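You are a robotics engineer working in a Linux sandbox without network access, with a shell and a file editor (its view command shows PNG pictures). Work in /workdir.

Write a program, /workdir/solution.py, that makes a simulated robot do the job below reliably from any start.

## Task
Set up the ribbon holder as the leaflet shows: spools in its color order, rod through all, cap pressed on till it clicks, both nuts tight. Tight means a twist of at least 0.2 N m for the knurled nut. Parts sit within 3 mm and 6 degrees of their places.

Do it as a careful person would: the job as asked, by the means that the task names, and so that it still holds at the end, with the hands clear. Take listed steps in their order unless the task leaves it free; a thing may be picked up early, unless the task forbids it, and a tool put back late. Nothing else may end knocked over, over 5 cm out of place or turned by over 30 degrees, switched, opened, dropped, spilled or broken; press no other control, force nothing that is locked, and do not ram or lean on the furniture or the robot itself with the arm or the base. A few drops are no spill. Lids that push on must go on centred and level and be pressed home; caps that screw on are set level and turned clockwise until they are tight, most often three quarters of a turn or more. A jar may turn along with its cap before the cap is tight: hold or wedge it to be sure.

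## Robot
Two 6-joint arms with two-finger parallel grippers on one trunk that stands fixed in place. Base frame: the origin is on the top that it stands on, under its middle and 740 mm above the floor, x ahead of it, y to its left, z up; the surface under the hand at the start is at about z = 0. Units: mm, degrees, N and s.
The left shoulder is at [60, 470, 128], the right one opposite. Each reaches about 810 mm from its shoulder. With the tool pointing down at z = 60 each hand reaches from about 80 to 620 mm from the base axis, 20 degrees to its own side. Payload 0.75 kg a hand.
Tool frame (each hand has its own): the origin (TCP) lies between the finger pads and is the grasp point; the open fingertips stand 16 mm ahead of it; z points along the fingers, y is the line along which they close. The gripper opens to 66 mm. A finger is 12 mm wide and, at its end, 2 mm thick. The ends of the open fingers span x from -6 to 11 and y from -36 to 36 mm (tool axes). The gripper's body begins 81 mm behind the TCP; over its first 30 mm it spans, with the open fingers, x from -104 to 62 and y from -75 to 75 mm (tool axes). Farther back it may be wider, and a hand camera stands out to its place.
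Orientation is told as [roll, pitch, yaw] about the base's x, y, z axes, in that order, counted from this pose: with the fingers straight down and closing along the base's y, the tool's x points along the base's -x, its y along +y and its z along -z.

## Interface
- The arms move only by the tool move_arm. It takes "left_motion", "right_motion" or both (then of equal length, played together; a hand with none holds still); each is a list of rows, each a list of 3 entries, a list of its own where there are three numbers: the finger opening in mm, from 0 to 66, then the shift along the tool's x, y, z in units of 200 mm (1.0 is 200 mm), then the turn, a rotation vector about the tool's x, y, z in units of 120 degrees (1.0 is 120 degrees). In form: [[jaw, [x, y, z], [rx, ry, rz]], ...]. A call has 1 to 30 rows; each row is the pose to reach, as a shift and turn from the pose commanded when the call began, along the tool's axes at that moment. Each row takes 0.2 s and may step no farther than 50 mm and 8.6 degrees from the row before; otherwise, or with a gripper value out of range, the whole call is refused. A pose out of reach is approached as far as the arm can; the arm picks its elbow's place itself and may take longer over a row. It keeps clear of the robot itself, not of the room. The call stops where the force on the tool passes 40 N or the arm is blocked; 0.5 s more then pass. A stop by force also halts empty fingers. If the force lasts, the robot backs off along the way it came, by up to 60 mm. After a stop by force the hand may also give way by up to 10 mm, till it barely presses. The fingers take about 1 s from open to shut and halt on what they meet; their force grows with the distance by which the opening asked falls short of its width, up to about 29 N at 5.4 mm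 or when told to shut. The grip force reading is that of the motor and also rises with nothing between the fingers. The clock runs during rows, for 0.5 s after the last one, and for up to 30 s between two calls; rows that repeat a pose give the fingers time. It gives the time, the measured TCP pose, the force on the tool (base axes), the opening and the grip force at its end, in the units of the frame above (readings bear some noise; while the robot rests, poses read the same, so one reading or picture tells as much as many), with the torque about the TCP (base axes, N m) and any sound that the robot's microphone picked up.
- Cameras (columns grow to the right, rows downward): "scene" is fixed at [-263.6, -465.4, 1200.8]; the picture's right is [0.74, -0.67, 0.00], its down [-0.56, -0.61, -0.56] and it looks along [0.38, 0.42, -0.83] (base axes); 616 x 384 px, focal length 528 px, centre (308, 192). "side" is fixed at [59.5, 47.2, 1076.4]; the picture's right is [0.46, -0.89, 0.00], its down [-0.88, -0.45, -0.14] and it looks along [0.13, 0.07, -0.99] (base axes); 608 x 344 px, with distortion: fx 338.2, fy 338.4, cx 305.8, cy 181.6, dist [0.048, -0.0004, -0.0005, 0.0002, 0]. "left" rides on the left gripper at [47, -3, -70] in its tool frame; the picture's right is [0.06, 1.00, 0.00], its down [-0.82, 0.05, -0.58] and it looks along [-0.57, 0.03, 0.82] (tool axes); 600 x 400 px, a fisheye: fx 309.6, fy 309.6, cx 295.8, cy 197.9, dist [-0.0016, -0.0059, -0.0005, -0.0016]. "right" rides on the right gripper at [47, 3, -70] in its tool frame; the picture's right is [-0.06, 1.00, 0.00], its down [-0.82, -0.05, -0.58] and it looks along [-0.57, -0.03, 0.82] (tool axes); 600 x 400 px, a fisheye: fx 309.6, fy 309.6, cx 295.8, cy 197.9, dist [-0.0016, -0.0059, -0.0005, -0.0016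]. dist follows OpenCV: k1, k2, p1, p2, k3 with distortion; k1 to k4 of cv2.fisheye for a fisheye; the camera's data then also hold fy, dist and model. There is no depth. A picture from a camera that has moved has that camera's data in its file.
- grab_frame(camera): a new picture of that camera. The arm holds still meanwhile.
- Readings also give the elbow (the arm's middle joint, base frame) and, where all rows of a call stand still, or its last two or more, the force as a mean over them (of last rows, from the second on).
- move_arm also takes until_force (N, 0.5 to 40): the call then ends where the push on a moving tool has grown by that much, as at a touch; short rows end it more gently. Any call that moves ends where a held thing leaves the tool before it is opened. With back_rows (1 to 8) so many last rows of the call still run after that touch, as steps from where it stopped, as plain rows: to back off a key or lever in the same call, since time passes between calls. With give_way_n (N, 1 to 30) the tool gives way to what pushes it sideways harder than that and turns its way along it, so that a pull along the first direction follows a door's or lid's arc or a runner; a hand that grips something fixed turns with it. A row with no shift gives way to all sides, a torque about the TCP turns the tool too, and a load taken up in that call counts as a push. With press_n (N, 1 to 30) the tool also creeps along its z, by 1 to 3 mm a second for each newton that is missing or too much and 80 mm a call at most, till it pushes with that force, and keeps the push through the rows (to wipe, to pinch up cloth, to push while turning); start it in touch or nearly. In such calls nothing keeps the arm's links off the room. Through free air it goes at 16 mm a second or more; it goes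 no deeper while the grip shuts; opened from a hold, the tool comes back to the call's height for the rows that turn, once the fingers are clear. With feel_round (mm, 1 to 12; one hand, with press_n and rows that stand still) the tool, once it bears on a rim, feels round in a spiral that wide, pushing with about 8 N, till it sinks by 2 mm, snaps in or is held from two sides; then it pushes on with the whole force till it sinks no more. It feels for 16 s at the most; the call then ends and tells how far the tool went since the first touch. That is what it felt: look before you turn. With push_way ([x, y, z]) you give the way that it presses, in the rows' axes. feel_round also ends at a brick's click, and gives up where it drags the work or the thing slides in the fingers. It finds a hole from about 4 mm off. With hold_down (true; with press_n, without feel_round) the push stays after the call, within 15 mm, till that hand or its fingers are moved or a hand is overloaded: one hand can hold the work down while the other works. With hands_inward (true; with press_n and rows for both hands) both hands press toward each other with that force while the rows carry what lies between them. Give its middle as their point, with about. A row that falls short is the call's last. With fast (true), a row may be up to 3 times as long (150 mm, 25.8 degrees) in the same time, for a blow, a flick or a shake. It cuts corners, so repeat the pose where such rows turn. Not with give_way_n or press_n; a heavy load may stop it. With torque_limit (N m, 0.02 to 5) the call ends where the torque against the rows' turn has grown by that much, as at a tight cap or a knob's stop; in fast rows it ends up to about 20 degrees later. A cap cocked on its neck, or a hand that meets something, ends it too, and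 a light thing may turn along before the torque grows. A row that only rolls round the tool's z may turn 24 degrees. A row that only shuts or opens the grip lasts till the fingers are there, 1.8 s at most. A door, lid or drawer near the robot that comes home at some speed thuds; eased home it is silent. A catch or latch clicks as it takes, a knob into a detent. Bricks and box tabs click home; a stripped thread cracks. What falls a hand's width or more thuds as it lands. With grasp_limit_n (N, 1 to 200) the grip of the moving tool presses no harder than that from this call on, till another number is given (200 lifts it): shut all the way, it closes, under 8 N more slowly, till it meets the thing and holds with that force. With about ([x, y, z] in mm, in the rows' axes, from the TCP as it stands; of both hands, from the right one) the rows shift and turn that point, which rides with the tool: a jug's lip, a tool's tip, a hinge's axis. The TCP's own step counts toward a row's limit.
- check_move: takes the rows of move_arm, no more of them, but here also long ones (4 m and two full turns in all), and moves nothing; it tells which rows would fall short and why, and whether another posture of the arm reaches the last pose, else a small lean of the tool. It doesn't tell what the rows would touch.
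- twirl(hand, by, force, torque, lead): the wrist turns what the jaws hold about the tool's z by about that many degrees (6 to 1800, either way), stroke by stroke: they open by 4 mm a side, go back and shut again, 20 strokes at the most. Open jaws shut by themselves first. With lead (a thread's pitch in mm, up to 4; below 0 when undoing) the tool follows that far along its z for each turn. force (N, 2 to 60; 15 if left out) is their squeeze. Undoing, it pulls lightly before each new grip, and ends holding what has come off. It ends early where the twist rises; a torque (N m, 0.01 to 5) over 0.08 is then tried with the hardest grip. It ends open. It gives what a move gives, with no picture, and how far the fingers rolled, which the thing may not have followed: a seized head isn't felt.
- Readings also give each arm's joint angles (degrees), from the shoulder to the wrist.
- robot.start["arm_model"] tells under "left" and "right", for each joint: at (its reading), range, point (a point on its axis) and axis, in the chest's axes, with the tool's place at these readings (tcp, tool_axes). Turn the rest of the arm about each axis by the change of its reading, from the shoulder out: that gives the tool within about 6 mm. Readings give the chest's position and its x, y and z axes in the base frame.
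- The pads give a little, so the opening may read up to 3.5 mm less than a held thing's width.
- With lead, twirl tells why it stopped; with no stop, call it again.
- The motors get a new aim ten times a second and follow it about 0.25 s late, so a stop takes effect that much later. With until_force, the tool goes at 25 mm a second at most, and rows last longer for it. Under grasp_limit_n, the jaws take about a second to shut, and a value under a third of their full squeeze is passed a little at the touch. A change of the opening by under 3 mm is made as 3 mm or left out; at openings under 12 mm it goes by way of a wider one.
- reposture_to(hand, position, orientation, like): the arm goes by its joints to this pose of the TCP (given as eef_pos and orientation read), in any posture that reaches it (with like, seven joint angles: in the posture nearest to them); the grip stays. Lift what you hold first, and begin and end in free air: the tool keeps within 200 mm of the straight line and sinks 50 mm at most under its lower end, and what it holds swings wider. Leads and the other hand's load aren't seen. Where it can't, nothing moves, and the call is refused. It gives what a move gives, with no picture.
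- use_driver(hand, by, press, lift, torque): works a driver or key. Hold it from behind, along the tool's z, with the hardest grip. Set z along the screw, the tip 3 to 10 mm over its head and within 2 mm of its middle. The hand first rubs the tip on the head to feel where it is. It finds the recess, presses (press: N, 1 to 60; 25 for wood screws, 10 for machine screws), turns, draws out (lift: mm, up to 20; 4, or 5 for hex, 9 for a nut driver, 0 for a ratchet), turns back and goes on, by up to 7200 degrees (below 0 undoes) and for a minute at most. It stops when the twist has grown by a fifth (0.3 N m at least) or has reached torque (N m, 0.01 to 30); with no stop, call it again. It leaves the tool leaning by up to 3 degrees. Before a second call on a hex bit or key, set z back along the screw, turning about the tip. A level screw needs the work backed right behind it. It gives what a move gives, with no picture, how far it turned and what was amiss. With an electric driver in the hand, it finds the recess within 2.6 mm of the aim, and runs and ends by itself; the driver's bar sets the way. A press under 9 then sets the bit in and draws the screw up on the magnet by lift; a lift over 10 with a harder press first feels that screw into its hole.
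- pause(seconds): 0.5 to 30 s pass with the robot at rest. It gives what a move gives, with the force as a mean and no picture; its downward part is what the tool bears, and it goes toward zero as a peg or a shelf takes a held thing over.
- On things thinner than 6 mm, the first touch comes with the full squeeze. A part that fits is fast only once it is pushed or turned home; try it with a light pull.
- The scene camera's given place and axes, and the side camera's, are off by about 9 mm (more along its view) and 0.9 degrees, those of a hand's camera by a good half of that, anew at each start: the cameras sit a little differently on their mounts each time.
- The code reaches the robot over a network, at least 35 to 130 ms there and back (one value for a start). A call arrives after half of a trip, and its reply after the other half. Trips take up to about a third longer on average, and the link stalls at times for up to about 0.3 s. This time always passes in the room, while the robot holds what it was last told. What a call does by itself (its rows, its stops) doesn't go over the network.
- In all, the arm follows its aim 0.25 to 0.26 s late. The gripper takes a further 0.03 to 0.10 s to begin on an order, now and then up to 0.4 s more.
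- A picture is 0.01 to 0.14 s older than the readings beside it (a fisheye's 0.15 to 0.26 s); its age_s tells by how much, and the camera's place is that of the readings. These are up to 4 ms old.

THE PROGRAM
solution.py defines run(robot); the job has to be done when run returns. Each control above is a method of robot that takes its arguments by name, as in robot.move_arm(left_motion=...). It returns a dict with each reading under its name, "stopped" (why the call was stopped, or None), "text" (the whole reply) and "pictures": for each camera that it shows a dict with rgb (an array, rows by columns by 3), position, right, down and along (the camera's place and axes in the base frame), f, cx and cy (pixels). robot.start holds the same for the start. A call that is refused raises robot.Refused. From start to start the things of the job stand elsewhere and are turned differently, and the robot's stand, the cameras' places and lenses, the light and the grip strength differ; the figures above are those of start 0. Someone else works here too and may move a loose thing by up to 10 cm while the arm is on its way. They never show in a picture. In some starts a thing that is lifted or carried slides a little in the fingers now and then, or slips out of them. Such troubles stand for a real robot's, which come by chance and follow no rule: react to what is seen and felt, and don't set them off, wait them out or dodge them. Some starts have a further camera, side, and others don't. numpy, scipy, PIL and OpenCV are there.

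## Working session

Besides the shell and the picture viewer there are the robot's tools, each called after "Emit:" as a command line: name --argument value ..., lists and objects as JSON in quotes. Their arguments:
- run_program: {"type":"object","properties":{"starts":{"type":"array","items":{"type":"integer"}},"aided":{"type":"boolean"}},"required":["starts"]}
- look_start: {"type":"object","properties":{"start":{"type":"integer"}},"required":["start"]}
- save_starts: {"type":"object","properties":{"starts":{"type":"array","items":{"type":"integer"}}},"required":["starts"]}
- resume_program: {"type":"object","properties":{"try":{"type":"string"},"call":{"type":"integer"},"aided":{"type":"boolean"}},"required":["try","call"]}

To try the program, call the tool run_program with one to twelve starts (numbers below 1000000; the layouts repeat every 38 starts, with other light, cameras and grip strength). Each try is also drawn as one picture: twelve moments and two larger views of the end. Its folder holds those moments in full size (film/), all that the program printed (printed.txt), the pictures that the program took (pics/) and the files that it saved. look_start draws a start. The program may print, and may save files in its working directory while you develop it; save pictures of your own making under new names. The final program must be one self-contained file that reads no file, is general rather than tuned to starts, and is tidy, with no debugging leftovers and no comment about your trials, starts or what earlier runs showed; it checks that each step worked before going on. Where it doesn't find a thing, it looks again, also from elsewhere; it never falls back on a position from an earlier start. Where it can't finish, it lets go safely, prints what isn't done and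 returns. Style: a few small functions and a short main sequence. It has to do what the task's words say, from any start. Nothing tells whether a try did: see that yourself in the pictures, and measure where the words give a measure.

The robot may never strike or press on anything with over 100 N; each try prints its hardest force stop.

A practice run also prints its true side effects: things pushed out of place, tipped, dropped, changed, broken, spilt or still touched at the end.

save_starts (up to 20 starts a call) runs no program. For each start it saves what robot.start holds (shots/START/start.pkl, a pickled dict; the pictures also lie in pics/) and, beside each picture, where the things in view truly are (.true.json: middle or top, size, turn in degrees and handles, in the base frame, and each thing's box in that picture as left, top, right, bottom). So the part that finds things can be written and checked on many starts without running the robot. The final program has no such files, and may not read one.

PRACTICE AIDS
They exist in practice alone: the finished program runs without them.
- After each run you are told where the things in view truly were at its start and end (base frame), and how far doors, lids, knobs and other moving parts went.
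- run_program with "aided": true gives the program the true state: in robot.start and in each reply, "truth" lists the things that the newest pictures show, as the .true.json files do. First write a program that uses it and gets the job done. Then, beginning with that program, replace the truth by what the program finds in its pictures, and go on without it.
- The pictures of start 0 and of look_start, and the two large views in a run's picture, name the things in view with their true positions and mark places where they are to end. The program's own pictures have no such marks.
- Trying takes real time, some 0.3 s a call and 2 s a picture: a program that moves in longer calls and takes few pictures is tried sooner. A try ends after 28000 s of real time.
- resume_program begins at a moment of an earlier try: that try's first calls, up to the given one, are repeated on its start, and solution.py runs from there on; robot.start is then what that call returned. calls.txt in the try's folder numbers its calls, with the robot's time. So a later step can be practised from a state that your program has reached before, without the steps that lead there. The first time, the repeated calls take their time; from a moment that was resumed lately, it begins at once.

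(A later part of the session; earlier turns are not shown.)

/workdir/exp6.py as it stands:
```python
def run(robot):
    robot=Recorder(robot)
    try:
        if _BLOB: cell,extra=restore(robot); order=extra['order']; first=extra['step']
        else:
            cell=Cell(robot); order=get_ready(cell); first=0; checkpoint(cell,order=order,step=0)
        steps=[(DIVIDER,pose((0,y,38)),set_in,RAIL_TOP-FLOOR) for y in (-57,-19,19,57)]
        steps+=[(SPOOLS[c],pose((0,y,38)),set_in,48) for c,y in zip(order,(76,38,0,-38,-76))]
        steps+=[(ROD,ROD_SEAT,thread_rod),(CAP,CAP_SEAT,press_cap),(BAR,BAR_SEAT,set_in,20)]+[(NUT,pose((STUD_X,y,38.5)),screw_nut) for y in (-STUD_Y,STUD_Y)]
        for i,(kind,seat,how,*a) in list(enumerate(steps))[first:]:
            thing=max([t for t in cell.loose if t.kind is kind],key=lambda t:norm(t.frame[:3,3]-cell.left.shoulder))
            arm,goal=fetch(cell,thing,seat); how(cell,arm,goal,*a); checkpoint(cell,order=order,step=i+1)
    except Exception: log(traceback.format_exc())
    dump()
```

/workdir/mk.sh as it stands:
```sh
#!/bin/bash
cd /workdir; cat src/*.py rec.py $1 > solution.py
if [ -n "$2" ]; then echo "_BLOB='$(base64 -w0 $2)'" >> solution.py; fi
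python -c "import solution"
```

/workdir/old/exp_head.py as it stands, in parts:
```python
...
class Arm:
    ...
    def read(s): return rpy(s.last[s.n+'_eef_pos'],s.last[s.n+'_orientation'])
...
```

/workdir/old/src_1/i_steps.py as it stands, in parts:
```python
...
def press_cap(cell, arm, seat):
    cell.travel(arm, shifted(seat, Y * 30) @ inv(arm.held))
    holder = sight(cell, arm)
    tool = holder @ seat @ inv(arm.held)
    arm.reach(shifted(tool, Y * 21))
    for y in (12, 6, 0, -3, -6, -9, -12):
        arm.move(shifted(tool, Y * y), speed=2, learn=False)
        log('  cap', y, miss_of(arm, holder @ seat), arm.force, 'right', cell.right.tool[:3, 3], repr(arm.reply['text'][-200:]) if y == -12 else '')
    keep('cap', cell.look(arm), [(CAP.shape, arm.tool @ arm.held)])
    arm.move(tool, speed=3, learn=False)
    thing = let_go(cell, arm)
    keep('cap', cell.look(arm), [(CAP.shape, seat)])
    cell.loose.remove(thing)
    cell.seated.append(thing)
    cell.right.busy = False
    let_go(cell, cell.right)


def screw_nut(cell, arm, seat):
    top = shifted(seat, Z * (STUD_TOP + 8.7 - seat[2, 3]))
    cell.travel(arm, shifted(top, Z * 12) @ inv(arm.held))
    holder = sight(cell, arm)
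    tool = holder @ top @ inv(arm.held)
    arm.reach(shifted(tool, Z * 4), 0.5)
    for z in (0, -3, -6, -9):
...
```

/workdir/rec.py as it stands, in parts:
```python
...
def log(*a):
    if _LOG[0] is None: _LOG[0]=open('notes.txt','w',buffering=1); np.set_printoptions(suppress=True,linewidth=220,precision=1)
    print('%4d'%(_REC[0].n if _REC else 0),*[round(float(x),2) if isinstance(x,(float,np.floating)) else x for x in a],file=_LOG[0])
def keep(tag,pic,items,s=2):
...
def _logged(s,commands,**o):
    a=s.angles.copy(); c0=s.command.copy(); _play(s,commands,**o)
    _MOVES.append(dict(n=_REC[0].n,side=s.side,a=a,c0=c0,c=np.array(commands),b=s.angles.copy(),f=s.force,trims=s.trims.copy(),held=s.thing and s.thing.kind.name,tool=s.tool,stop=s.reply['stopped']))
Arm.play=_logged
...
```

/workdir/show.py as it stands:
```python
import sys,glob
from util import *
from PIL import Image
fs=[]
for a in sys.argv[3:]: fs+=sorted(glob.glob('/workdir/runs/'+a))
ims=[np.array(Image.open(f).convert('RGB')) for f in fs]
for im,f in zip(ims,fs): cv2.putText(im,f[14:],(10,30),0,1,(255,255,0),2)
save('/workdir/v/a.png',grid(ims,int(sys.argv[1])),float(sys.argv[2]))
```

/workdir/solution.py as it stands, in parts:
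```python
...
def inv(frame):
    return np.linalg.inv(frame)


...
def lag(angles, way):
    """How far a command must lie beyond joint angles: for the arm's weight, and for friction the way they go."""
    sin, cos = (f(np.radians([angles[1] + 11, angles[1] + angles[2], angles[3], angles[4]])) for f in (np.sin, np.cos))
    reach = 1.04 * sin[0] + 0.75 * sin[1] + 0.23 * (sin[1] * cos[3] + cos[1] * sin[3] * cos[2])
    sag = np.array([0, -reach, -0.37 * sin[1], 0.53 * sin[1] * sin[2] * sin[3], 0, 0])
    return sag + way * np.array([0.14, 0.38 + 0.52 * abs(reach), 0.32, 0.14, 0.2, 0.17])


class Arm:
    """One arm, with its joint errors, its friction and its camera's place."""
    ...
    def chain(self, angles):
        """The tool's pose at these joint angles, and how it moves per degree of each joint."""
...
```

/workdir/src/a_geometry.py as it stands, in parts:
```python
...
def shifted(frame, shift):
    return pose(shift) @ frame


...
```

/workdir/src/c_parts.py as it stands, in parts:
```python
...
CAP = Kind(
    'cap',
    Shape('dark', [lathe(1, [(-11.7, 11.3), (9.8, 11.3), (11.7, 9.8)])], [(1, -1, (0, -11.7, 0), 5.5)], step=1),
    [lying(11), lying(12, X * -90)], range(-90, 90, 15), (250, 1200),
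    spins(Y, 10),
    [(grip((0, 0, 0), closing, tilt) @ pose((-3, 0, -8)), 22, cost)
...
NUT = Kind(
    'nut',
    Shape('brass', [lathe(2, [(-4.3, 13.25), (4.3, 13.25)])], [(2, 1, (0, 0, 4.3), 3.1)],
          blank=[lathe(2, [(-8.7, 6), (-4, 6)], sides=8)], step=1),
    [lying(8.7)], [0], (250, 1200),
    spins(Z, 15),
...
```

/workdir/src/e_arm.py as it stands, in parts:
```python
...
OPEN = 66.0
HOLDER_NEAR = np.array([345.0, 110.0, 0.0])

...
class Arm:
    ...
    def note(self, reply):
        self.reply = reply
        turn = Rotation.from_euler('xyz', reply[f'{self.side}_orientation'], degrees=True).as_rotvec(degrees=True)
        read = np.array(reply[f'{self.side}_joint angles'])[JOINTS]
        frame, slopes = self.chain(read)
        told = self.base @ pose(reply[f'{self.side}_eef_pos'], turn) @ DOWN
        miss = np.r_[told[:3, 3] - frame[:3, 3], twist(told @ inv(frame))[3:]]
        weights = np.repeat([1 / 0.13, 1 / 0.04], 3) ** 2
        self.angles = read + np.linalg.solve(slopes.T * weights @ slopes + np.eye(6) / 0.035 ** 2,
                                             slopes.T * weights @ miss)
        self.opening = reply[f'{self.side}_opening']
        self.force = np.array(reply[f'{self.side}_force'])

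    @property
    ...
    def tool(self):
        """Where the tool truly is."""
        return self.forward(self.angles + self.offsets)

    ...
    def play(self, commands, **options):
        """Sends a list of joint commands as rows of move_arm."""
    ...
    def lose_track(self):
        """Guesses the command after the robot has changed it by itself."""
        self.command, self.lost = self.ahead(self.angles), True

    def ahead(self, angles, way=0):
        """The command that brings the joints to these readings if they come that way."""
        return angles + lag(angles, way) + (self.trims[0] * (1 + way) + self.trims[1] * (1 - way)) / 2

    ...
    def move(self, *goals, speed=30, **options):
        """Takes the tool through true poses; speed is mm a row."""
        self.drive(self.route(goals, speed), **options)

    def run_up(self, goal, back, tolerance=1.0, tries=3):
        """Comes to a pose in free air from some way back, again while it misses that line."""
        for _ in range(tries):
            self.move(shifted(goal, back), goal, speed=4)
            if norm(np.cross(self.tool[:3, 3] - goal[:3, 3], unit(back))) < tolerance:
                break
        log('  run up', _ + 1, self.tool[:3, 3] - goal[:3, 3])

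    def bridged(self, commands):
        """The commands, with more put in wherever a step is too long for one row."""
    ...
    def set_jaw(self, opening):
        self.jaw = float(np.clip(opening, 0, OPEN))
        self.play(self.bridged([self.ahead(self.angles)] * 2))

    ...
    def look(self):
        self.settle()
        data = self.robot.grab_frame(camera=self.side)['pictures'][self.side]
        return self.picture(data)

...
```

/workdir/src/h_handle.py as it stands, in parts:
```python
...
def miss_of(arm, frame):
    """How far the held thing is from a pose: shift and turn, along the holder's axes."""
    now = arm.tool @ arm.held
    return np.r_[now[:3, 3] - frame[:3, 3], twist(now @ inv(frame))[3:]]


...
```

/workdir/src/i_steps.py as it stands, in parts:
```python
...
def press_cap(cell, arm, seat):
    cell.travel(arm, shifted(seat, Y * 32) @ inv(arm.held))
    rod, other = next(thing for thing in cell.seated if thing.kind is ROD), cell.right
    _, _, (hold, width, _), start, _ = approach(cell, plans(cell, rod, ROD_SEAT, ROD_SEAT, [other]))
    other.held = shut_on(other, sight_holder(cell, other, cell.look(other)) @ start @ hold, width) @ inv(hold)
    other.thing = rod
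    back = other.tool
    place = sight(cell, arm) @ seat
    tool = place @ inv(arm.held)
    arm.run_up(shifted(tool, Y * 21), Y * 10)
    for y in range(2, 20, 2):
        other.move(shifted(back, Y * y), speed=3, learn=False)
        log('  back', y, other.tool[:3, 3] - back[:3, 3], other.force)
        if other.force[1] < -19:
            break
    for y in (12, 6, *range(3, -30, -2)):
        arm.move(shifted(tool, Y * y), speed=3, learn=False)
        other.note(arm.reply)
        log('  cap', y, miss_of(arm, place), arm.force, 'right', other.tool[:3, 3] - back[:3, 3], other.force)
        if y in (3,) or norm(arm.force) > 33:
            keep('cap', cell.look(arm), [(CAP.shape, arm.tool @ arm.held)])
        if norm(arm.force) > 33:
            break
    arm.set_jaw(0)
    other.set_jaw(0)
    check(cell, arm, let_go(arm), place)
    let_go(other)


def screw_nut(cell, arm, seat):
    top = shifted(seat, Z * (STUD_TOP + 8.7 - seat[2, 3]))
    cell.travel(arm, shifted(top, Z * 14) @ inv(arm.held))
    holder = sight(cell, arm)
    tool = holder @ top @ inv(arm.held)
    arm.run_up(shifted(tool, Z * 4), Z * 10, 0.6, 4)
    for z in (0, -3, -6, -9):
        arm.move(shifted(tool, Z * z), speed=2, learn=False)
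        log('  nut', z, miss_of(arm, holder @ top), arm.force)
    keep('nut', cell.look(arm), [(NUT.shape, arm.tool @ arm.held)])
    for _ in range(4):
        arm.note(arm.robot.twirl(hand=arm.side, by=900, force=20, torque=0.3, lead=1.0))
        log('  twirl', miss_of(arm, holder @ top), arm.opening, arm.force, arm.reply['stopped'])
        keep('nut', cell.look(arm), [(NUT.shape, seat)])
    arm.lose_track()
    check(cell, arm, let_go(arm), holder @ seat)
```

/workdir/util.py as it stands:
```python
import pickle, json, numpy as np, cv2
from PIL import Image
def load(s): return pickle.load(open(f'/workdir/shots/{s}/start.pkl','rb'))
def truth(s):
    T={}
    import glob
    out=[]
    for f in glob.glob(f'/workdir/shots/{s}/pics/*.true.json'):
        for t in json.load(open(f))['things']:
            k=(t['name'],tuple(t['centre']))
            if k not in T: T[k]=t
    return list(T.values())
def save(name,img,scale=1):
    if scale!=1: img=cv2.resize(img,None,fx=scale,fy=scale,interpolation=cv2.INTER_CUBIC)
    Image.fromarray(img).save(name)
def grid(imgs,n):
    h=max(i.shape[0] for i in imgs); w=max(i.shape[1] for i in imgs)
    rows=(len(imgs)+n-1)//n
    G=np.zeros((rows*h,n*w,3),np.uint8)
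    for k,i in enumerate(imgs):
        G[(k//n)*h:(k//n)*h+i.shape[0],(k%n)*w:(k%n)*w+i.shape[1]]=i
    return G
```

```bash
cd /workdir; cat runs/023_start0/notes.txt | cut -c1-260
```

```text
 427 pick cap
 430 approach left cost 57 [-37.  240.8  18.3 101.4 148.7   0. ]
 434   seen 0.3 [-0.1  0.6  0.1] [ 0.   0.  -1.8]
 436   run up 2 [ 0.4 -0.   0.1]
 438   closed 21.5 [-0.  -1.3 -0.2  0.2 -0.   0.2] [0.6 0.1 0.3]
 442 approach right cost 63 [  -0.  -112.8   46.6 -113.4  113.4   25.1]
 446   holder 0.7 247 [ 0.9 -0.3  0.6 -0.1  0.  -0.1]
 447   run up 1 [-0.6 -0.5  0.7]
 449   closed 20.4 [ 1.1 -0.8 -0.2  0.2  0.3  0.1] [ 4.7  4.6 -0.8]
 451   sight 0.45 38 [-0.1 -0.   2.8  0.   0.8 -0.1]
 451   holder 0.81 52 [-0.   0.3  0.5 -0.  -0.1 -0. ]
 453   run up 2 [0.5 0.2 0.7]
 454   back 2 [-0.2  0.7 -0.2] [-6.2 -9.  -0.1]
 455   back 4 [-0.1  0.6 -0.2] [ -6.5 -12.8   0.1]
 456   back 6 [ 0.   0.8 -0.3] [ -8.5 -17.2   2.2]
 457   back 8 [ 0.2  0.9 -0.4] [-13.9 -26.2   6.2]
 458   cap 12 [-0.1 12.5  0.   0.2  0.1 -0.1] [-6.6  5.5 -0.5] right [ 0.2  0.8 -0.4] [-13.4 -26.5   6.6]
 459   cap 6 [-0.1  8.  -0.7  0.4  0.2 -0.1] [-5.9  6.7 -0.5] right [ 0.3  0.9 -0.4] [-11.9 -25.6   6.7]
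 460   cap 3 [ 0.2  3.9 -0.2  0.2  0.1 -0.2] [-5.6  5.9  0.2] right [ 0.5  0.9 -0.5] [-12.1 -25.8   7.1]
 463   cap 1 [ 0.2  2.4 -0.1  0.1 -0.1 -0.3] [-2.7  4.5 -0.4] right [ 0.8  0.9 -0.5] [-11.8 -24.4   8.1]
 464   cap -1 [0.  1.7 0.2 0.5 0.2 0.4] [-6.8  9.3  2. ] right [ 0.9  0.8 -0.5] [-10.4 -24.    7.3]
 465   cap -3 [0.1 1.8 0.3 0.8 0.3 0.4] [-10.6  13.4   3.5] right [ 1.   0.8 -0.5] [-10.9 -23.9   7.5]
 466   cap -5 [0.3 1.8 0.2 1.  0.3 0.4] [-14.6  18.4   7.1] right [ 1.1  0.7 -0.5] [-10.7 -23.3   6.8]
 467   cap -7 [0.4 1.9 0.3 1.2 0.3 0.4] [-15.   20.8   6.6] right [ 1.3  0.7 -0.6] [-10.7 -23.4   7.2]
 468   cap -9 [0.7 2.1 0.3 1.5 0.5 0.6] [-17.2  24.2   8.6] right [ 1.4  0.9 -0.6] [-11.  -21.7   7.6]
 469   cap -11 [0.6 2.3 0.3 1.7 0.6 0.6] [-15.8  24.5   9.3] right [ 1.4  0.9 -0.6] [-11.  -24.7   8.8]
 470   TEXT move_arm stopped in row 8 (left hand): the force on the tool passed its limit at 40 N (the readings are from after the stop); the commanded pose is now the measured one
 470 STOPPED left stopped in row 8 (left hand): the force on the tool passed its limit at 40 N (the readings are from after the stop); the commanded pose is now the measured one
 470   cap -13 [0.7 2.5 0.5 2.1 0.9 0.7] [-0.8  1.  -1.1] right [ 1.2  1.1 -0.5] [-3.1 -3.2  3. ]
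 471   TEXT move_arm stopped in row 8 (left hand): the force on the tool passed its limit at 42 N (the readings are from after the stop); the commanded pose is now the measured one
 471 STOPPED left stopped in row 8 (left hand): the force on the tool passed its limit at 42 N (the readings are from after the stop); the commanded pose is now the measured one
 471   cap -15 [0.9 2.8 0.2 2.2 0.9 0.7] [-0.9  0.4  0. ] right [ 1.4  1.1 -0.5] [-1.6 -0.7 -0.4]
 472   TEXT move_arm stopped in row 9 (left hand): the force on the tool passed its limit at 40 N (the readings are from after the stop); the commanded pose is now the measured one
 472 STOPPED left stopped in row 9 (left hand): the force on the tool passed its limit at 40 N (the readings are from after the stop); the commanded pose is now the measured one
 472   cap -17 [1.3 2.7 0.  2.4 0.8 0.7] [-1.1  1.5 -1. ] right [ 1.3  1.1 -0.4] [-0.6 -1.  -0.3]
 473   TEXT move_arm stopped in row 9 (left hand): the force on the tool passed its limit at 40 N (the readings are from after the stop); the commanded pose is now the measured one
 473 STOPPED left stopped in row 9 (left hand): the force on the tool passed its limit at 40 N (the readings are from after the stop); the commanded pose is now the measured one
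 473   cap -19 [ 1.3  2.8 -0.1  2.7  1.   0.7] [-1.4  0.3 -0.9] right [ 1.3  1.  -0.5] [-0.4 -1.9  1.9]
 474   TEXT move_arm stopped in row 9 (left hand): the force on the tool passed its limit at 40 N (the readings are from after the stop); the commanded pose is now the measured one
 474 STOPPED left stopped in row 9 (left hand): the force on the tool passed its limit at 40 N (the readings are from after the stop); the commanded pose is now the measured one
 474   cap -21 [ 1.2  2.9 -0.3  2.9  1.2  0.8] [-0.8 -0.4 -0.7] right [ 1.3  1.1 -0.4] [ 0.  -1.5  1. ]
 475   TEXT move_arm stopped in row 9 (left hand): the force on the tool passed its limit at 40 N (the readings are from after the stop); the commanded pose is now the measured one
 475 STOPPED left stopped in row 9 (left hand): the force on the tool passed its limit at 40 N (the readings are from after the stop); the commanded pose is now the measured one
 475   cap -23 [ 1.2  3.  -0.2  3.1  1.2  0.8] [-1.4  1.7 -0.8] right [ 1.3  1.1 -0.4] [-1.6  0.3  0. ]
 476   TEXT move_arm stopped in row 9 (left hand): the force on the tool passed its limit at 40 N (the readings are from after the stop); the commanded pose is now the measured one
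 476 STOPPED left stopped in row 9 (left hand): the force on the tool passed its limit at 40 N (the readings are from after the stop); the commanded pose is now the measured one
 476   cap -25 [ 1.1  3.2 -0.2  3.3  1.4  0.8] [-0.6  0.5 -1.9] right [ 1.3  1.1 -0.4] [-0.1 -2.4  1.5]
 477   TEXT move_arm stopped in row 9 (left hand): the force on the tool passed its limit at 40 N (the readings are from after the stop); the commanded pose is now the measured one
 477 STOPPED left stopped in row 9 (left hand): the force on the tool passed its limit at 40 N (the readings are from after the stop); the commanded pose is now the measured one
 477   cap -27 [ 1.2  3.4 -0.2  3.6  1.4  0.9] [-1.3  0.6 -0.5] right [ 1.3  1.  -0.4] [-1.2 -1.2  2.6]
 478   TEXT move_arm stopped in row 9 (left hand): the force on the tool passed its limit at 40 N (the readings are from after the stop); the commanded pose is now the measured one
 478 STOPPED left stopped in row 9 (left hand): the force on the tool passed its limit at 40 N (the readings are from after the stop); the commanded pose is now the measured one
 478   cap -29 [ 1.1  3.3 -0.2  3.8  1.4  0.9] [-2.1  0.3 -0.4] right [ 1.3  1.  -0.4] [-0.4 -2.2  2. ]
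 485   check 0.03 4 [ 0.8  2.1 -1. ] [-0.1  0.  -0.1]
 488 CHECKPOINT {'order': ['red', 'orange', 'yellow', 'green', 'blue'], 'step': 11} real 130 clock 754.1
 488 pick guide bar
 491 approach left cost 18 [  86.5    3.2   16.5 -133.5 -120.6   -0.2]
 496   seen 0.96 [-0.8  0.2  0.6] [-0.1  0.  -0.2]
 497   run up 1 [-0.7  0.2  0. ]
 499   closed 17.0 [ 1.  -0.4  0.2  0.1  0.  -0. ] [-2.   1.9 -0.4]
 504   sight 1.0 125 [ 0.3 -0.  -0.5  0.  -0.1 -0. ]
 504   holder 0.52 57 [-0.2  0.6  0.3  0.  -0.   0. ]
 505   run up 1 [-0.6 -0.8 -0. ]
 506   entering [-0.5 -0.9 12.9  0.2  0.1 -0.1] [0.7 0.1 1.5]
 507   going 6 [-0.4 -0.8  5.6 -0.  -0.  -0.1] [ 1.7 -1.2  2.4]
 508   down [-0.1 -1.1 -0.2 -0.  -0.  -0.1] [ 1.4 -0.3  4.2]
 513   check 1.0 142 [-0.2 -0.5 -0.2] [-0.2 -0.1 -0.2]
 513 CHECKPOINT {'order': ['red', 'orange', 'yellow', 'green', 'blue'], 'step': 12} real 166 clock 790.8
 513 pick nut
 514 approach left cost 7 [120.3 266.7  17.4  -3.  180.   -0. ]
 518   seen 0.58 [-0.8  0.3  0.8] [-0.  -0.  -1.8]
 519   run up 1 [-0.  -0.8 -0.9]
 521   closed 25.9 [-0.  -0.1 -0.5  0.1 -0.1  0.1] [-0.4  0.9  0. ]
 526   sight 0.7 55 [ 0.3 -0.  -0.2 -0.   0.1  0.1]
 526   holder 0.86 69 [0.1 0.6 0.3 0.  0.  0. ]
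 527   run up 1 [-0.3 -0.4  0.1]
 528   nut 0 [-0.1  0.7 -0.9  0.2  0.   0. ] [-0.4  0.1  2.3]
 529   nut -3 [-0.6  1.  -3.2  0.2  0.1 -0. ] [ 1.2  0.1 11.8]
 530   nut -6 [-0.7  0.9 -3.2  0.1  0.1  0. ] [-4.5  9.1  7. ]
 531   nut -9 [-0.7  0.9 -3.4  0.1  0.1  0. ] [-2.1  2.1 14.4]
 534   TEXT twirl fingers rolled: 133.0
 534   TEXT twirl strokes: 5
 534   TEXT twirl stopped: the arm has no room for the strokes
 534   twirl [  -1.5    1.2   -1.9    1.9    1.3 -153.4] 25.9 [ 2.5 -1.8  0.9] the arm has no room for the strokes
 537   TEXT twirl fingers rolled: 1.0
 537   TEXT twirl strokes: 1
 537   TEXT twirl stopped: the grip shut on nothing
 537   twirl [   4.6   -0.7  -19.2    2.9   -0.5 -112.6] 30.3 [ 5.9 -5.2  4. ] the grip shut on nothing
 540   TEXT twirl fingers rolled: 0.0
 540   TEXT twirl strokes: 0
 540   TEXT twirl stopped: the jaws are shut, and hold nothing
 540   twirl [   5.6   -3.   -18.8    2.6   -1.2 -112.6] 24.8 [ 2.7 -2.5  2.3] the jaws are shut, and hold nothing
 543   TEXT twirl fingers rolled: 0.0
 543   TEXT twirl strokes: 0
 543   TEXT twirl stopped: the jaws are shut, and hold nothing
 543   twirl [   5.6   -3.1  -18.8    2.5   -1.1 -112.7] 24.8 [ 4.1 -2.3  2.1] the jaws are shut, and hold nothing
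 550   check 0.75 80 [-0.8  0.2  4.9] [-3.  -1.9  0.2]
 550 CHECKPOINT {'order': ['red', 'orange', 'yellow', 'green', 'blue'], 'step': 13} real 295 clock 933.1
 550 pick nut
 551   CHECK (row 24: joint 6 at its end (1 is at the shoulder); short by 9.0 mm and 184.0 degrees; another posture of the arm reache
 552   CHECK (row 23: joint 6 at its end (1 is at the shoulder); short by 9.0 mm and 184.0 degrees; another posture of the arm reache
 553   CHECK (row 22: joint 6 at its end (1 is at the shoulder); short by 9.0 mm and 185.0 degrees; another posture of the arm reache
 554   CHECK (row 21: joint 6 at its end (1 is at the shoulder); short by 17.0 mm and 182.0 degrees; another posture of the arm reach
 555   CHECK (row 18: joint 6 at its end (1 is at the shoulder); short by 15.0 mm and 173.0 degrees; another posture of the arm reach
 555   refused [-43.9 350.2  18.2   4.3 179.9   0. ]
 556   CHECK (row 26: joint 6 at its end (1 is at the shoulder); short by 9.0 mm and 191.0 degrees; another posture of the arm reache
 557   CHECK (row 24: joint 6 at its end (1 is at the shoulder); short by 18.0 mm and 190.0 degrees; another posture of the arm reach
 558   CHECK (row 24: joint 6 at its end (1 is at the shoulder); short by 12.0 mm and 192.0 degrees; another posture of the arm reach
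 559   CHECK (row 22: joint 6 at its end (1 is at the shoulder); short by 17.0 mm and 191.0 degrees; another posture of the arm reach
 560   CHECK (row 18: joint 6 at its end (1 is at the shoulder); short by 15.0 mm and 173.0 degrees; another posture of the arm reach
 560   refused [-43.9 350.2  18.2  27.7 177.8   0. ]
 561   CHECK (row 23: joint 6 at its end (1 is at the shoulder); short by 16.0 mm and 171.0 degrees; another posture of the arm reach
 562   CHECK (row 21: joint 6 at its end (1 is at the shoulder); short by 16.0 mm and 176.0 degrees; another posture of the arm reach
 563   CHECK (row 21: joint 6 at its end (1 is at the shoulder); short by 16.0 mm and 172.0 degrees; another posture of the arm reach
 564   CHECK (row 20: joint 6 at its end (1 is at the shoulder); short by 9.0 mm and 179.0 degrees; another posture of the arm reache
 565   CHECK (row 18: joint 6 at its end (1 is at the shoulder); short by 15.0 mm and 173.0 degrees; another posture of the arm reach
 565   refused [-43.9 350.2  18.2 -19.2 179.    0. ]
 566 approach left cost 8 [-43.9 350.2  18.2  50.7 172.7   0. ]
 572   seen 0.6 [-0.4  0.5  0.5] [-0.  -0.   3.1]
 573   run up 1 [ 0.   0.1 -0.1]
 575   closed 25.5 [-0.5  0.6  0.6 -0.2 -0.1 -0.1] [-0.2 -0.3  0. ]
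 578   TEXT move_arm stopped in row 9 (left hand): the held thing left the tool; the commanded pose is now the measured one
 578 STOPPED left stopped in row 9 (left hand): the held thing left the tool; the commanded pose is now the measured one
 578 MISS [-77.7  82.7  73.3] [121.9  14.5   9.8   0.5   0.1 -27.6]
 579 Traceback (most recent call last):
  File "solution.py", line 1472, in run
    arm,goal=fetch(cell,thing,seat); how(cell,arm,goal,*a); checkpoint(cell,order=order,step=i+1)
                                     ~~~^^^^^^^^^^^^^^^^^^
  File "solution.py", line 1388, in screw_nut
    cell.travel(arm, shifted(top, Z * 14) @ inv(arm.held))
    ~~~~~~~~~~~^^^^^^^^^^^^^^^^^^^^^^^^^^^^^^^^^^^^^^^^^^^
  File "solution.py", line 953, in travel
    self.follow(arm, goal)
    ~~~~~~~~~~~^^^^^^^^^^^
  File "solution.py", line 966, in follow
    raise Trouble(f'the {arm.side} arm was held up on its way')
<run_path>.Trouble: the left arm was held up on its way
```

```bash
cd /workdir; cat > t42.py <<'E'
import pickle, numpy as np, glob, types
from solution import *
np.set_printoptions(suppress=True,linewidth=220,precision=2)
S=pickle.load(open('shots/0/start.pkl','rb')); rb=types.SimpleNamespace(start=S)
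A={s:Arm(rb,s) for s in ('left','right')}
for a in A.values(): a.base=np.eye(4)
for run in sorted(glob.glob('runs/020*/lags.pkl')):
    M=[];y=[]
    for d in pickle.load(open(run,'rb')):
        a=A[d[0]]; T,sl=a.chain(d[4]); J=sl*np.r_[[180/np.pi/1000]*3,[1]*3][:,None]   # m/rad, rad/rad
        JiT=np.linalg.inv(J.T)[:3]
        M.append(JiT*(lag(d[4],d[2])-lag(d[4],0))); y.append(d[5])
    M=np.vstack(M); y=np.concatenate(y); k=np.linalg.lstsq(M,y,rcond=None)[0]; print(run,'N m/deg',k,'rms',(y-M@k).std(),y.std())
for run in ('023_start0','022_start0'):
    M=[];y=[]
    for m in pickle.load(open(f'runs/{run}/moves.pkl','rb')):
        if not m['stop'] and 445<m['n']<(470 if '023' in run else 464):
            a=A[m['side']]; T,sl=a.chain(m['b']); J=sl*np.r_[[180/np.pi/1000]*3,[1]*3][:,None]
            d=m['c'][-1]-m['b']-lag(m['b'],0); M.append(np.linalg.inv(J.T)[:3]*d); y.append(m['f'])
            if '023' in run: print(m['n'],m['side'],m['b'].round(),d,m['f'])
    M=np.vstack(M); y=np.concatenate(y); k=np.linalg.lstsq(M,y,rcond=None)[0]; print(run,'N m/deg',k,'rms',(y-M@k).std(),y.std())
E
python t42.py; sed -n '530,545p' runs/023_start0/calls.txt; python show.py 3 0.5 '023_start0/k0451*.jpg' '023_start0/k04*cap.jpg' '023_start0/k0526*.jpg' '023_start0/k053*nut.jpg'
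```

```text
runs/020_start0/lags.pkl N m/deg [-0.98 -1.43 -1.79  0.6   0.73  0.2 ] rms 1.9557299273187385 4.377280594095955
runs/020_start11/lags.pkl N m/deg [-0.81 -1.24 -1.62  1.52 -0.26  0.48] rms 1.561302442954018 3.720284758070204
runs/020_start2/lags.pkl N m/deg [-0.76 -1.11 -1.77  1.51 -0.4  -0.07] rms 1.4049026175111121 3.5176820950854104
runs/020_start7/lags.pkl N m/deg [-0.88 -1.11 -1.87 -0.09 -0.22 -0.1 ] rms 1.2641074865345936 3.5127113844808195
447 right [ 52.  30.  82.  18.  53. -47.] [ 0.27  1.22 -0.49 -0.02 -0.45 -0.12] [-5.3 -7.9  0.1]
448 right [ 53.  33.  81.  18.  51. -47.] [ 0.25  1.13 -0.41 -0.01 -0.32  0.07] [-5.4 -8.5  0.4]
449 right [ 53.  33.  81.  19.  51. -48.] [-0.07 -0.01 -0.02 -0.25  0.04  0.3 ] [ 4.7  4.6 -0.8]
452 left [ 38.  10. 112.  -0.  57. -50.] [ 0.2   1.27 -0.73  0.19  0.3   0.14] [-5.9  4.2 -0.3]
453 left [ 38.  11. 112.  -0.  57. -50.] [ 0.21  1.05 -0.43  0.14  0.02  0.36] [-5.8  5.3 -0.6]
454 right [ 53.  33.  81.  18.  51. -47.] [ 0.2   1.34 -0.76  0.23  0.39 -0.24] [-6.2 -9.  -0.1]
455 right [ 53.  33.  81.  18.  51. -47.] [ 0.39  1.5  -1.02  0.34  0.2  -0.31] [ -6.5 -12.8   0.1]
456 right [ 53.  33.  80.  18.  52. -47.] [ 0.54  1.48 -0.89  0.29 -0.46  0.  ] [ -8.5 -17.2   2.2]
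457 right [ 53.  34.  80.  18.  53. -46.] [ 0.68  1.55 -0.93  0.51 -1.44 -0.25] [-13.9 -26.2   6.2]
458 left [ 39.  12. 111.  -0.  58. -49.] [ 0.17  1.04 -0.53  0.09  0.11  0.22] [-6.6  5.5 -0.5]
459 left [ 40.  12. 110.  -0.  58. -48.] [ 0.32  1.   -0.61  0.23 -0.01  0.33] [-5.9  6.7 -0.5]
460 left [ 40.  13. 109.  -0.  58. -48.] [ 0.23  1.03 -0.55  0.2  -0.36  0.37] [-5.6  5.9  0.2]
463 left [ 41.  13. 109.  -0.  58. -48.] [ 0.29  1.2  -0.77  0.2   0.1   0.51] [-2.7  4.5 -0.4]
464 left [ 41.  13. 109.  -0.  59. -47.] [ 0.37  1.13 -0.61  0.31 -0.16 -0.16] [-6.8  9.3  2. ]
465 left [ 41.  13. 108.  -1.  59. -47.] [ 0.51  1.18 -0.66  0.51 -0.96 -0.4 ] [-10.6  13.4   3.5]
466 left [ 41.  13. 108.  -1.  59. -46.] [ 0.67  1.27 -0.82  0.71 -1.06 -0.37] [-14.6  18.4   7.1]
467 left [ 41.  13. 108.  -1.  59. -46.] [ 0.86  1.41 -1.01  0.82 -1.14 -0.1 ] [-15.   20.8   6.6]
468 left [ 41.  13. 108.  -1.  60. -46.] [ 1.08  1.41 -1.01  0.93 -1.48 -0.05] [-17.2  24.2   8.6]
469 left [ 41.  14. 108.  -1.  60. -46.] [ 1.27  1.52 -1.18  1.02 -1.64  0.18] [-15.8  24.5   9.3]
023_start0 N m/deg [-2.47 -2.16 -2.14 -0.3  -0.11  0.33] rms 4.073274925493344 10.101180035225193
022_start0 N m/deg [-2.96 -1.8  -1.88  1.26 -0.34 -0.02] rms 3.0373521861909163 8.197173227106243
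530 822.7 s move_arm
531 823.8 s pause
532 823.9 s grab_frame
533 857.4 s twirl
534 858.6 s pause
535 858.6 s grab_frame
536 919.2 s twirl
537 920.4 s pause
538 920.4 s grab_frame
539 922.5 s twirl
540 923.6 s pause
541 923.7 s grab_frame
542 925.8 s twirl
543 926.9 s pause
544 927.0 s grab_frame
545 929.1 s move_arm
```

```bash
cd /workdir; cat > t43.py <<'E'
import pickle, numpy as np, glob, types
from solution import *
np.set_printoptions(suppress=True,linewidth=220,precision=2)
S=pickle.load(open('shots/0/start.pkl','rb')); rb=types.SimpleNamespace(start=S)
A={s:Arm(rb,s) for s in ('left','right')}
for a in A.values(): a.base=np.eye(4)
for m in pickle.load(open(f'runs/023_start0/moves.pkl','rb')):
    if not m['stop'] and (445<m['n']<470 or 526<m['n']<533):
        a=A[m['side']]; T,sl=a.chain(m['b']); J=sl[:3]*180/np.pi/1000
        print(m['n'],m['side'][0],'lag',m['c'][-1]-m['b']-lag(m['b'],0),'torque',-J.T@m['f'])
E
python t43.py
```

```text
447 r lag [ 0.27  1.22 -0.49 -0.02 -0.45 -0.12] torque [-0.1  -0.58 -2.79  0.28 -1.78  0.  ]
448 r lag [ 0.25  1.13 -0.41 -0.01 -0.32  0.07] torque [-0.02 -0.67 -2.96  0.31 -1.86  0.  ]
449 r lag [-0.07 -0.01 -0.02 -0.25  0.04  0.3 ] torque [ 0.83  0.14  1.74  0.04  1.24 -0.  ]
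452 l lag [ 0.2   1.27 -0.73  0.19  0.3   0.14] torque [-0.13 -0.67 -2.69 -0.06 -1.44  0.  ]
453 l lag [ 0.21  1.05 -0.43  0.14  0.02  0.36] torque [ 0.21 -0.83 -2.98  0.09 -1.57  0.  ]
454 r lag [ 0.2   1.34 -0.76  0.23  0.39 -0.24] torque [-0.26 -1.01 -3.39  0.29 -2.06  0.  ]
455 r lag [ 0.39  1.5  -1.02  0.34  0.2  -0.31] torque [ 0.71 -1.19 -4.3   0.66 -2.58  0.  ]
456 r lag [ 0.54  1.48 -0.89  0.29 -0.46  0.  ] torque [ 1.06 -0.46 -5.04  0.82 -3.36  0.  ]
457 r lag [ 0.68  1.55 -0.93  0.51 -1.44 -0.25] torque [ 1.18  0.79 -6.89  1.01 -5.16  0.  ]
458 l lag [ 0.17  1.04 -0.53  0.09  0.11  0.22] torque [ 0.03 -0.86 -3.22  0.01 -1.72  0.  ]
459 l lag [ 0.32  1.   -0.61  0.23 -0.01  0.33] torque [ 0.51 -0.88 -3.3   0.22 -1.76  0.  ]
460 l lag [ 0.23  1.03 -0.55  0.2  -0.36  0.37] torque [ 0.33 -0.56 -2.85  0.14 -1.62  0.  ]
463 l lag [ 0.29  1.2  -0.77  0.2   0.1   0.51] torque [ 0.63 -0.54 -1.88  0.28 -1.    0.  ]
464 l lag [ 0.37  1.13 -0.61  0.31 -0.16 -0.16] torque [ 1.   -0.11 -3.5   0.44 -2.24  0.  ]
465 l lag [ 0.51  1.18 -0.66  0.51 -0.96 -0.4 ] torque [ 1.25  0.02 -5.09  0.54 -3.36  0.  ]
466 l lag [ 0.67  1.27 -0.82  0.71 -1.06 -0.37] torque [ 1.71  0.9  -6.43  0.73 -4.63  0.  ]
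467 l lag [ 0.86  1.41 -1.01  0.82 -1.14 -0.1 ] torque [ 2.31  0.57 -7.22  0.99 -5.01  0.  ]
468 l lag [ 1.08  1.41 -1.01  0.93 -1.48 -0.05] torque [ 2.76  1.03 -8.09  1.19 -5.81  0.  ]
469 l lag [ 1.27  1.52 -1.18  1.02 -1.64  0.18] torque [ 3.19  1.36 -7.61  1.39 -5.65  0.  ]
527 l lag [-0.16  1.34  0.16  0.07  0.09 -0.23] torque [-0.63  1.57  1.65 -0.23  0.58  0.  ]
528 l lag [ 0.    1.23  0.16  0.03 -0.12 -0.08] torque [-0.15  1.1   0.57 -0.05 -0.06  0.  ]
529 l lag [-0.02  1.39  0.01  0.01 -0.09 -0.03] torque [ 0.55  5.79  3.43  0.24  0.05 -0.  ]
530 l lag [ 0.    1.6  -0.11 -0.09 -0.53 -0.01] torque [-0.06  2.66 -1.07 -0.02 -2.04  0.  ]
531 l lag [-0.    1.82  0.44 -0.16 -0.89 -0.01] torque [-0.48  6.82  3.2  -0.16 -0.59  0.  ]
```

View /workdir/v/a.png

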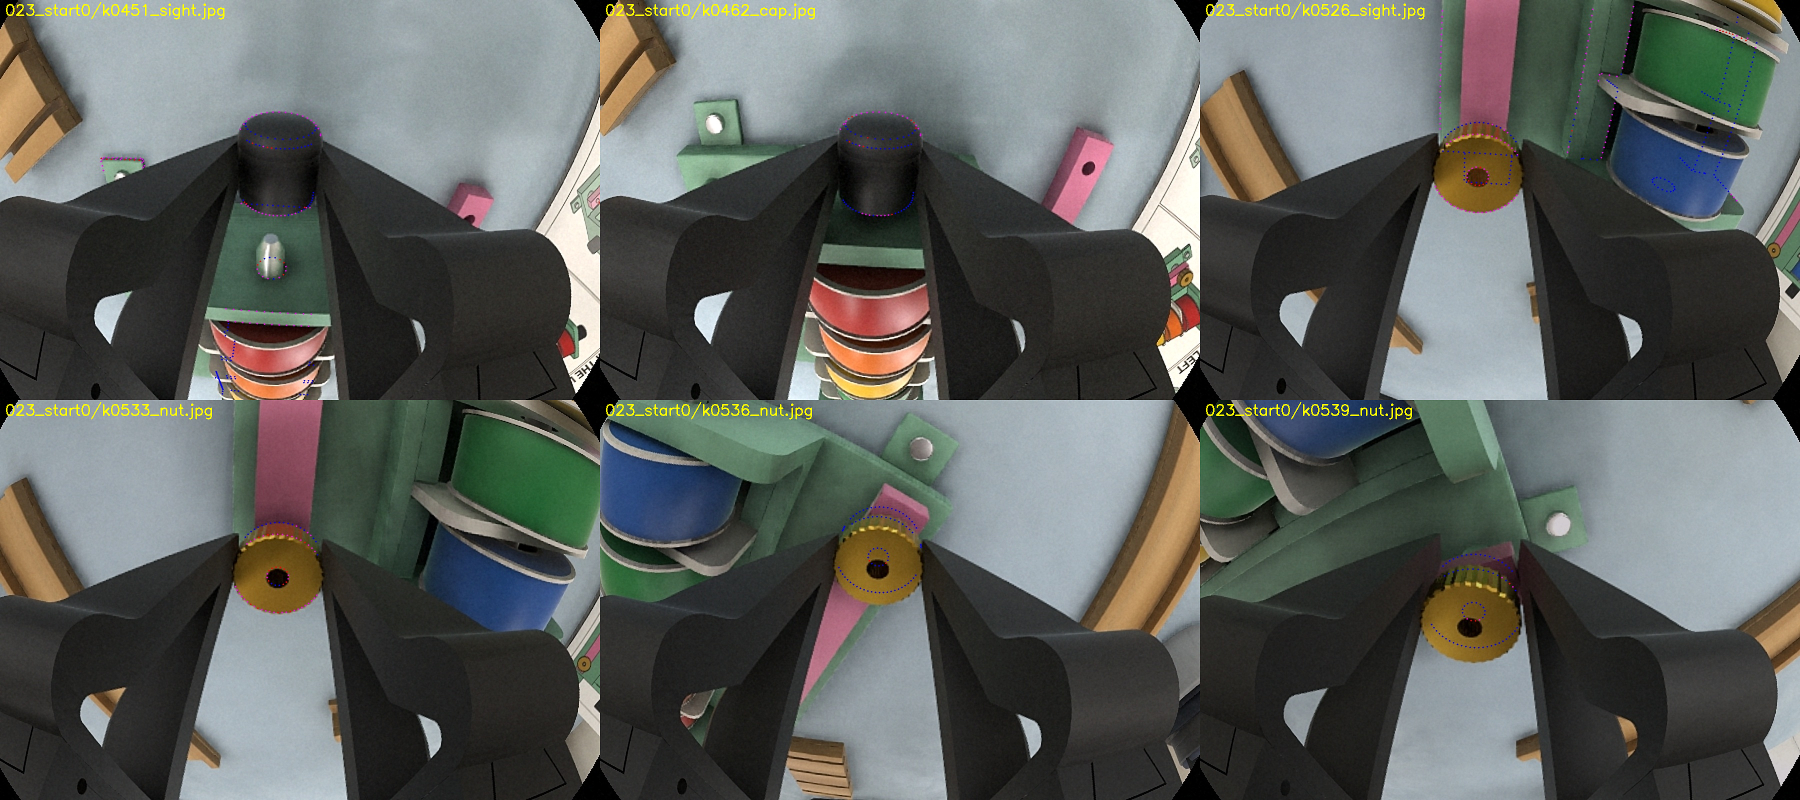

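```bash
cd /workdir; python - <<'E'
p='src/e_arm.py'; s=open(p).read()
s=s.replace('''HOLDER_NEAR''','''STIFFNESS = np.array([2.6, 6.0, 6.5, 1.3, 2.5, 1.0])  # N m for each degree that a joint trails its command
HOLDER_NEAR''',1)
s=s.replace('''        self.force = np.array(reply[f'{self.side}_force'])
''','''        self.force, self.torque = (np.array(reply[f'{self.side}_{name}']) for name in ('force', 'ft_torque'))
''')
s=s.replace('''    def run_up(''','''    def press(self, force, rows=4):
        """Pushes from where the tool is with about this force, in N along the holder's axes."""
        load = np.degrees(self.chain(self.angles)[1][:3].T @ force) / 1000
        goal = self.ahead(self.angles) + load / STIFFNESS
        self.play(self.bridged([*np.linspace(self.command, goal, rows + 1)[1:], goal]))

    def run_up(''')
open(p,'w').write(s)
p='rec.py'; s=open(p).read()
s=s.replace("f=s.force,","f=s.force,t=s.torque,")
open(p,'w').write(s)
p='src/i_steps.py'; s=open(p).read()
a=s.index("    for y in range(2, 20, 2):"); b=s.index("    arm.set_jaw(0)\n    other.set_jaw(0)")
s=s[:a]+'''    arm.move(tool, speed=3, learn=False)
    for f in (8, 16, 24):
        other.press(Y * f)
        log('  back', f, other.tool[:3, 3] - back[:3, 3], other.force, other.torque * 10)
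    for f in range(8, 60, 4):
        arm.press(-Y * f)
        other.note(arm.reply)
        log('  cap', f, miss_of(arm, place), arm.force, arm.torque * 10, 'right', other.tool[:3, 3] - back[:3, 3], other.force)
        if arm.reply['stopped']:
            other.lose_track()
            break
        if 'click' in arm.reply['text']:
            break
    keep('cap', cell.look(arm), [(CAP.shape, arm.tool @ arm.held)])
'''+s[b:]
a=s.index("    for z in (0, -3, -6, -9):"); b=s.index("    arm.lose_track()\n    check")
s=s[:a]+'''    arm.move(shifted(tool, -Z * 4), speed=2, learn=False)
    arm.press(-Z * 5)
    log('  nut', miss_of(arm, holder @ top), arm.force)
    for stroke in range(12):
        start = arm.angles.copy()
        turn = np.linspace(start[5], 160, int((160 - start[5]) / 20) + 2)
        load = np.degrees(arm.chain(arm.angles)[1][:3].T @ (-Z * 4)) / 1000 / STIFFNESS
        arm.play([arm.ahead(np.r_[start[:5], angle]) + load for angle in turn], torque_limit=0.3)
        log('  stroke', arm.angles - start, miss_of(arm, holder @ top)[:3], arm.force, arm.torque * 10, arm.opening)
        if arm.reply['stopped']:
            break
        arm.set_jaw(36)
        start = arm.angles.copy()
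        arm.play([arm.ahead(np.r_[start[:5], angle]) for angle in np.linspace(start[5], -160, 16)])
        log('  back', arm.angles - start, miss_of(arm, holder @ top)[:3], arm.force, arm.torque * 10, arm.opening)
        arm.set_jaw(0)
        keep('nut', cell.look(arm), [(NUT.shape, seat)])
'''+s[b:]
s=s.replace("    arm.lose_track()\n    check","    check")
open(p,'w').write(s)
E
./mk.sh exp6.py runs/021_start0/ck0427.pkl
```

```text
(no output)
```

Emit:
resume_program --try "021_start0" --call 426

```text
start 0: the program ran to its end; ended at 1115 s after 298 calls; force stops 1, the hardest at 40 N; side effects: none; picture: runs/024_start0/film.png
truly, at the start (base frame, mm): spool divider middle [158.0, 368.0, 27.0], turned -61.0 degrees; spool divider middle [174.0, 338.0, 27.0], turned -61.0 degrees; spool divider middle [191.0, 308.0, 27.0], turned -61.0 degrees; spool divider middle [207.0, 279.0, 27.0], turned -61.0 degrees; small ribbon spool middle [168.0, -135.0, 33.0], turned -160.0 degrees; small ribbon spool middle [112.0, 20.0, 33.0], turned -160.0 degrees; small ribbon spool middle [187.0, -186.0, 33.0], turned -160.0 degrees; small ribbon spool middle [131.0, -31.0, 33.0], turned -160.0 degrees; small ribbon spool middle [149.0, -83.0, 33.0], turned -160.0 degrees; spool rod middle [355.0, -167.0, 22.0], turned -158.0 degrees; guide bar middle [436.0, 134.0, 6.0], turned -96.0 degrees; rod cap middle [309.0, 354.0, 11.0], turned -156.0 degrees; knurled nut middle [468.0, 377.0, 7.0], turned 56.0 degrees; knurled nut middle [303.0, 461.0, 7.0], turned 140.0 degrees; divider block middle [183.0, 323.0, 8.0], turned -61.0 degrees; spool cradle middle [148.0, -83.0, 7.0], turned -70.0 degrees
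truly, at the end (base frame, mm): spool divider middle [348.0, 167.0, 34.0], turned -90.0 degrees; spool divider middle [348.0, 129.0, 34.0], turned -90.0 degrees; spool divider middle [349.0, 91.0, 34.0], turned -90.0 degrees; spool divider middle [347.0, 53.0, 34.0], turned -90.0 degrees; small ribbon spool middle [347.0, 185.0, 40.0], turned 0.0 degrees; small ribbon spool middle [350.0, 147.0, 40.0], turned -180.0 degrees; small ribbon spool middle [347.0, 108.0, 40.0], turned 0.0 degrees; small ribbon spool middle [350.0, 70.0, 40.0], turned 179.0 degrees; small ribbon spool middle [349.0, 33.0, 40.0], turned -180.0 degrees; spool rod middle [348.0, 106.0, 39.0], turned 180.0 degrees; guide bar middle [270.0, 110.0, 26.0], turned -90.0 degrees; rod cap middle [348.0, 226.0, 39.0], turned 0.0 degrees; knurled nut middle [270.0, 28.0, 43.0], turned 60.0 degrees; knurled nut middle [270.0, 192.0, 43.0], turned 18.0 degrees; divider block middle [197.0, 296.0, 8.0], turned -62.0 degrees; globe middle [268.0, -490.0, 45.0], turned -90.0 degrees
```

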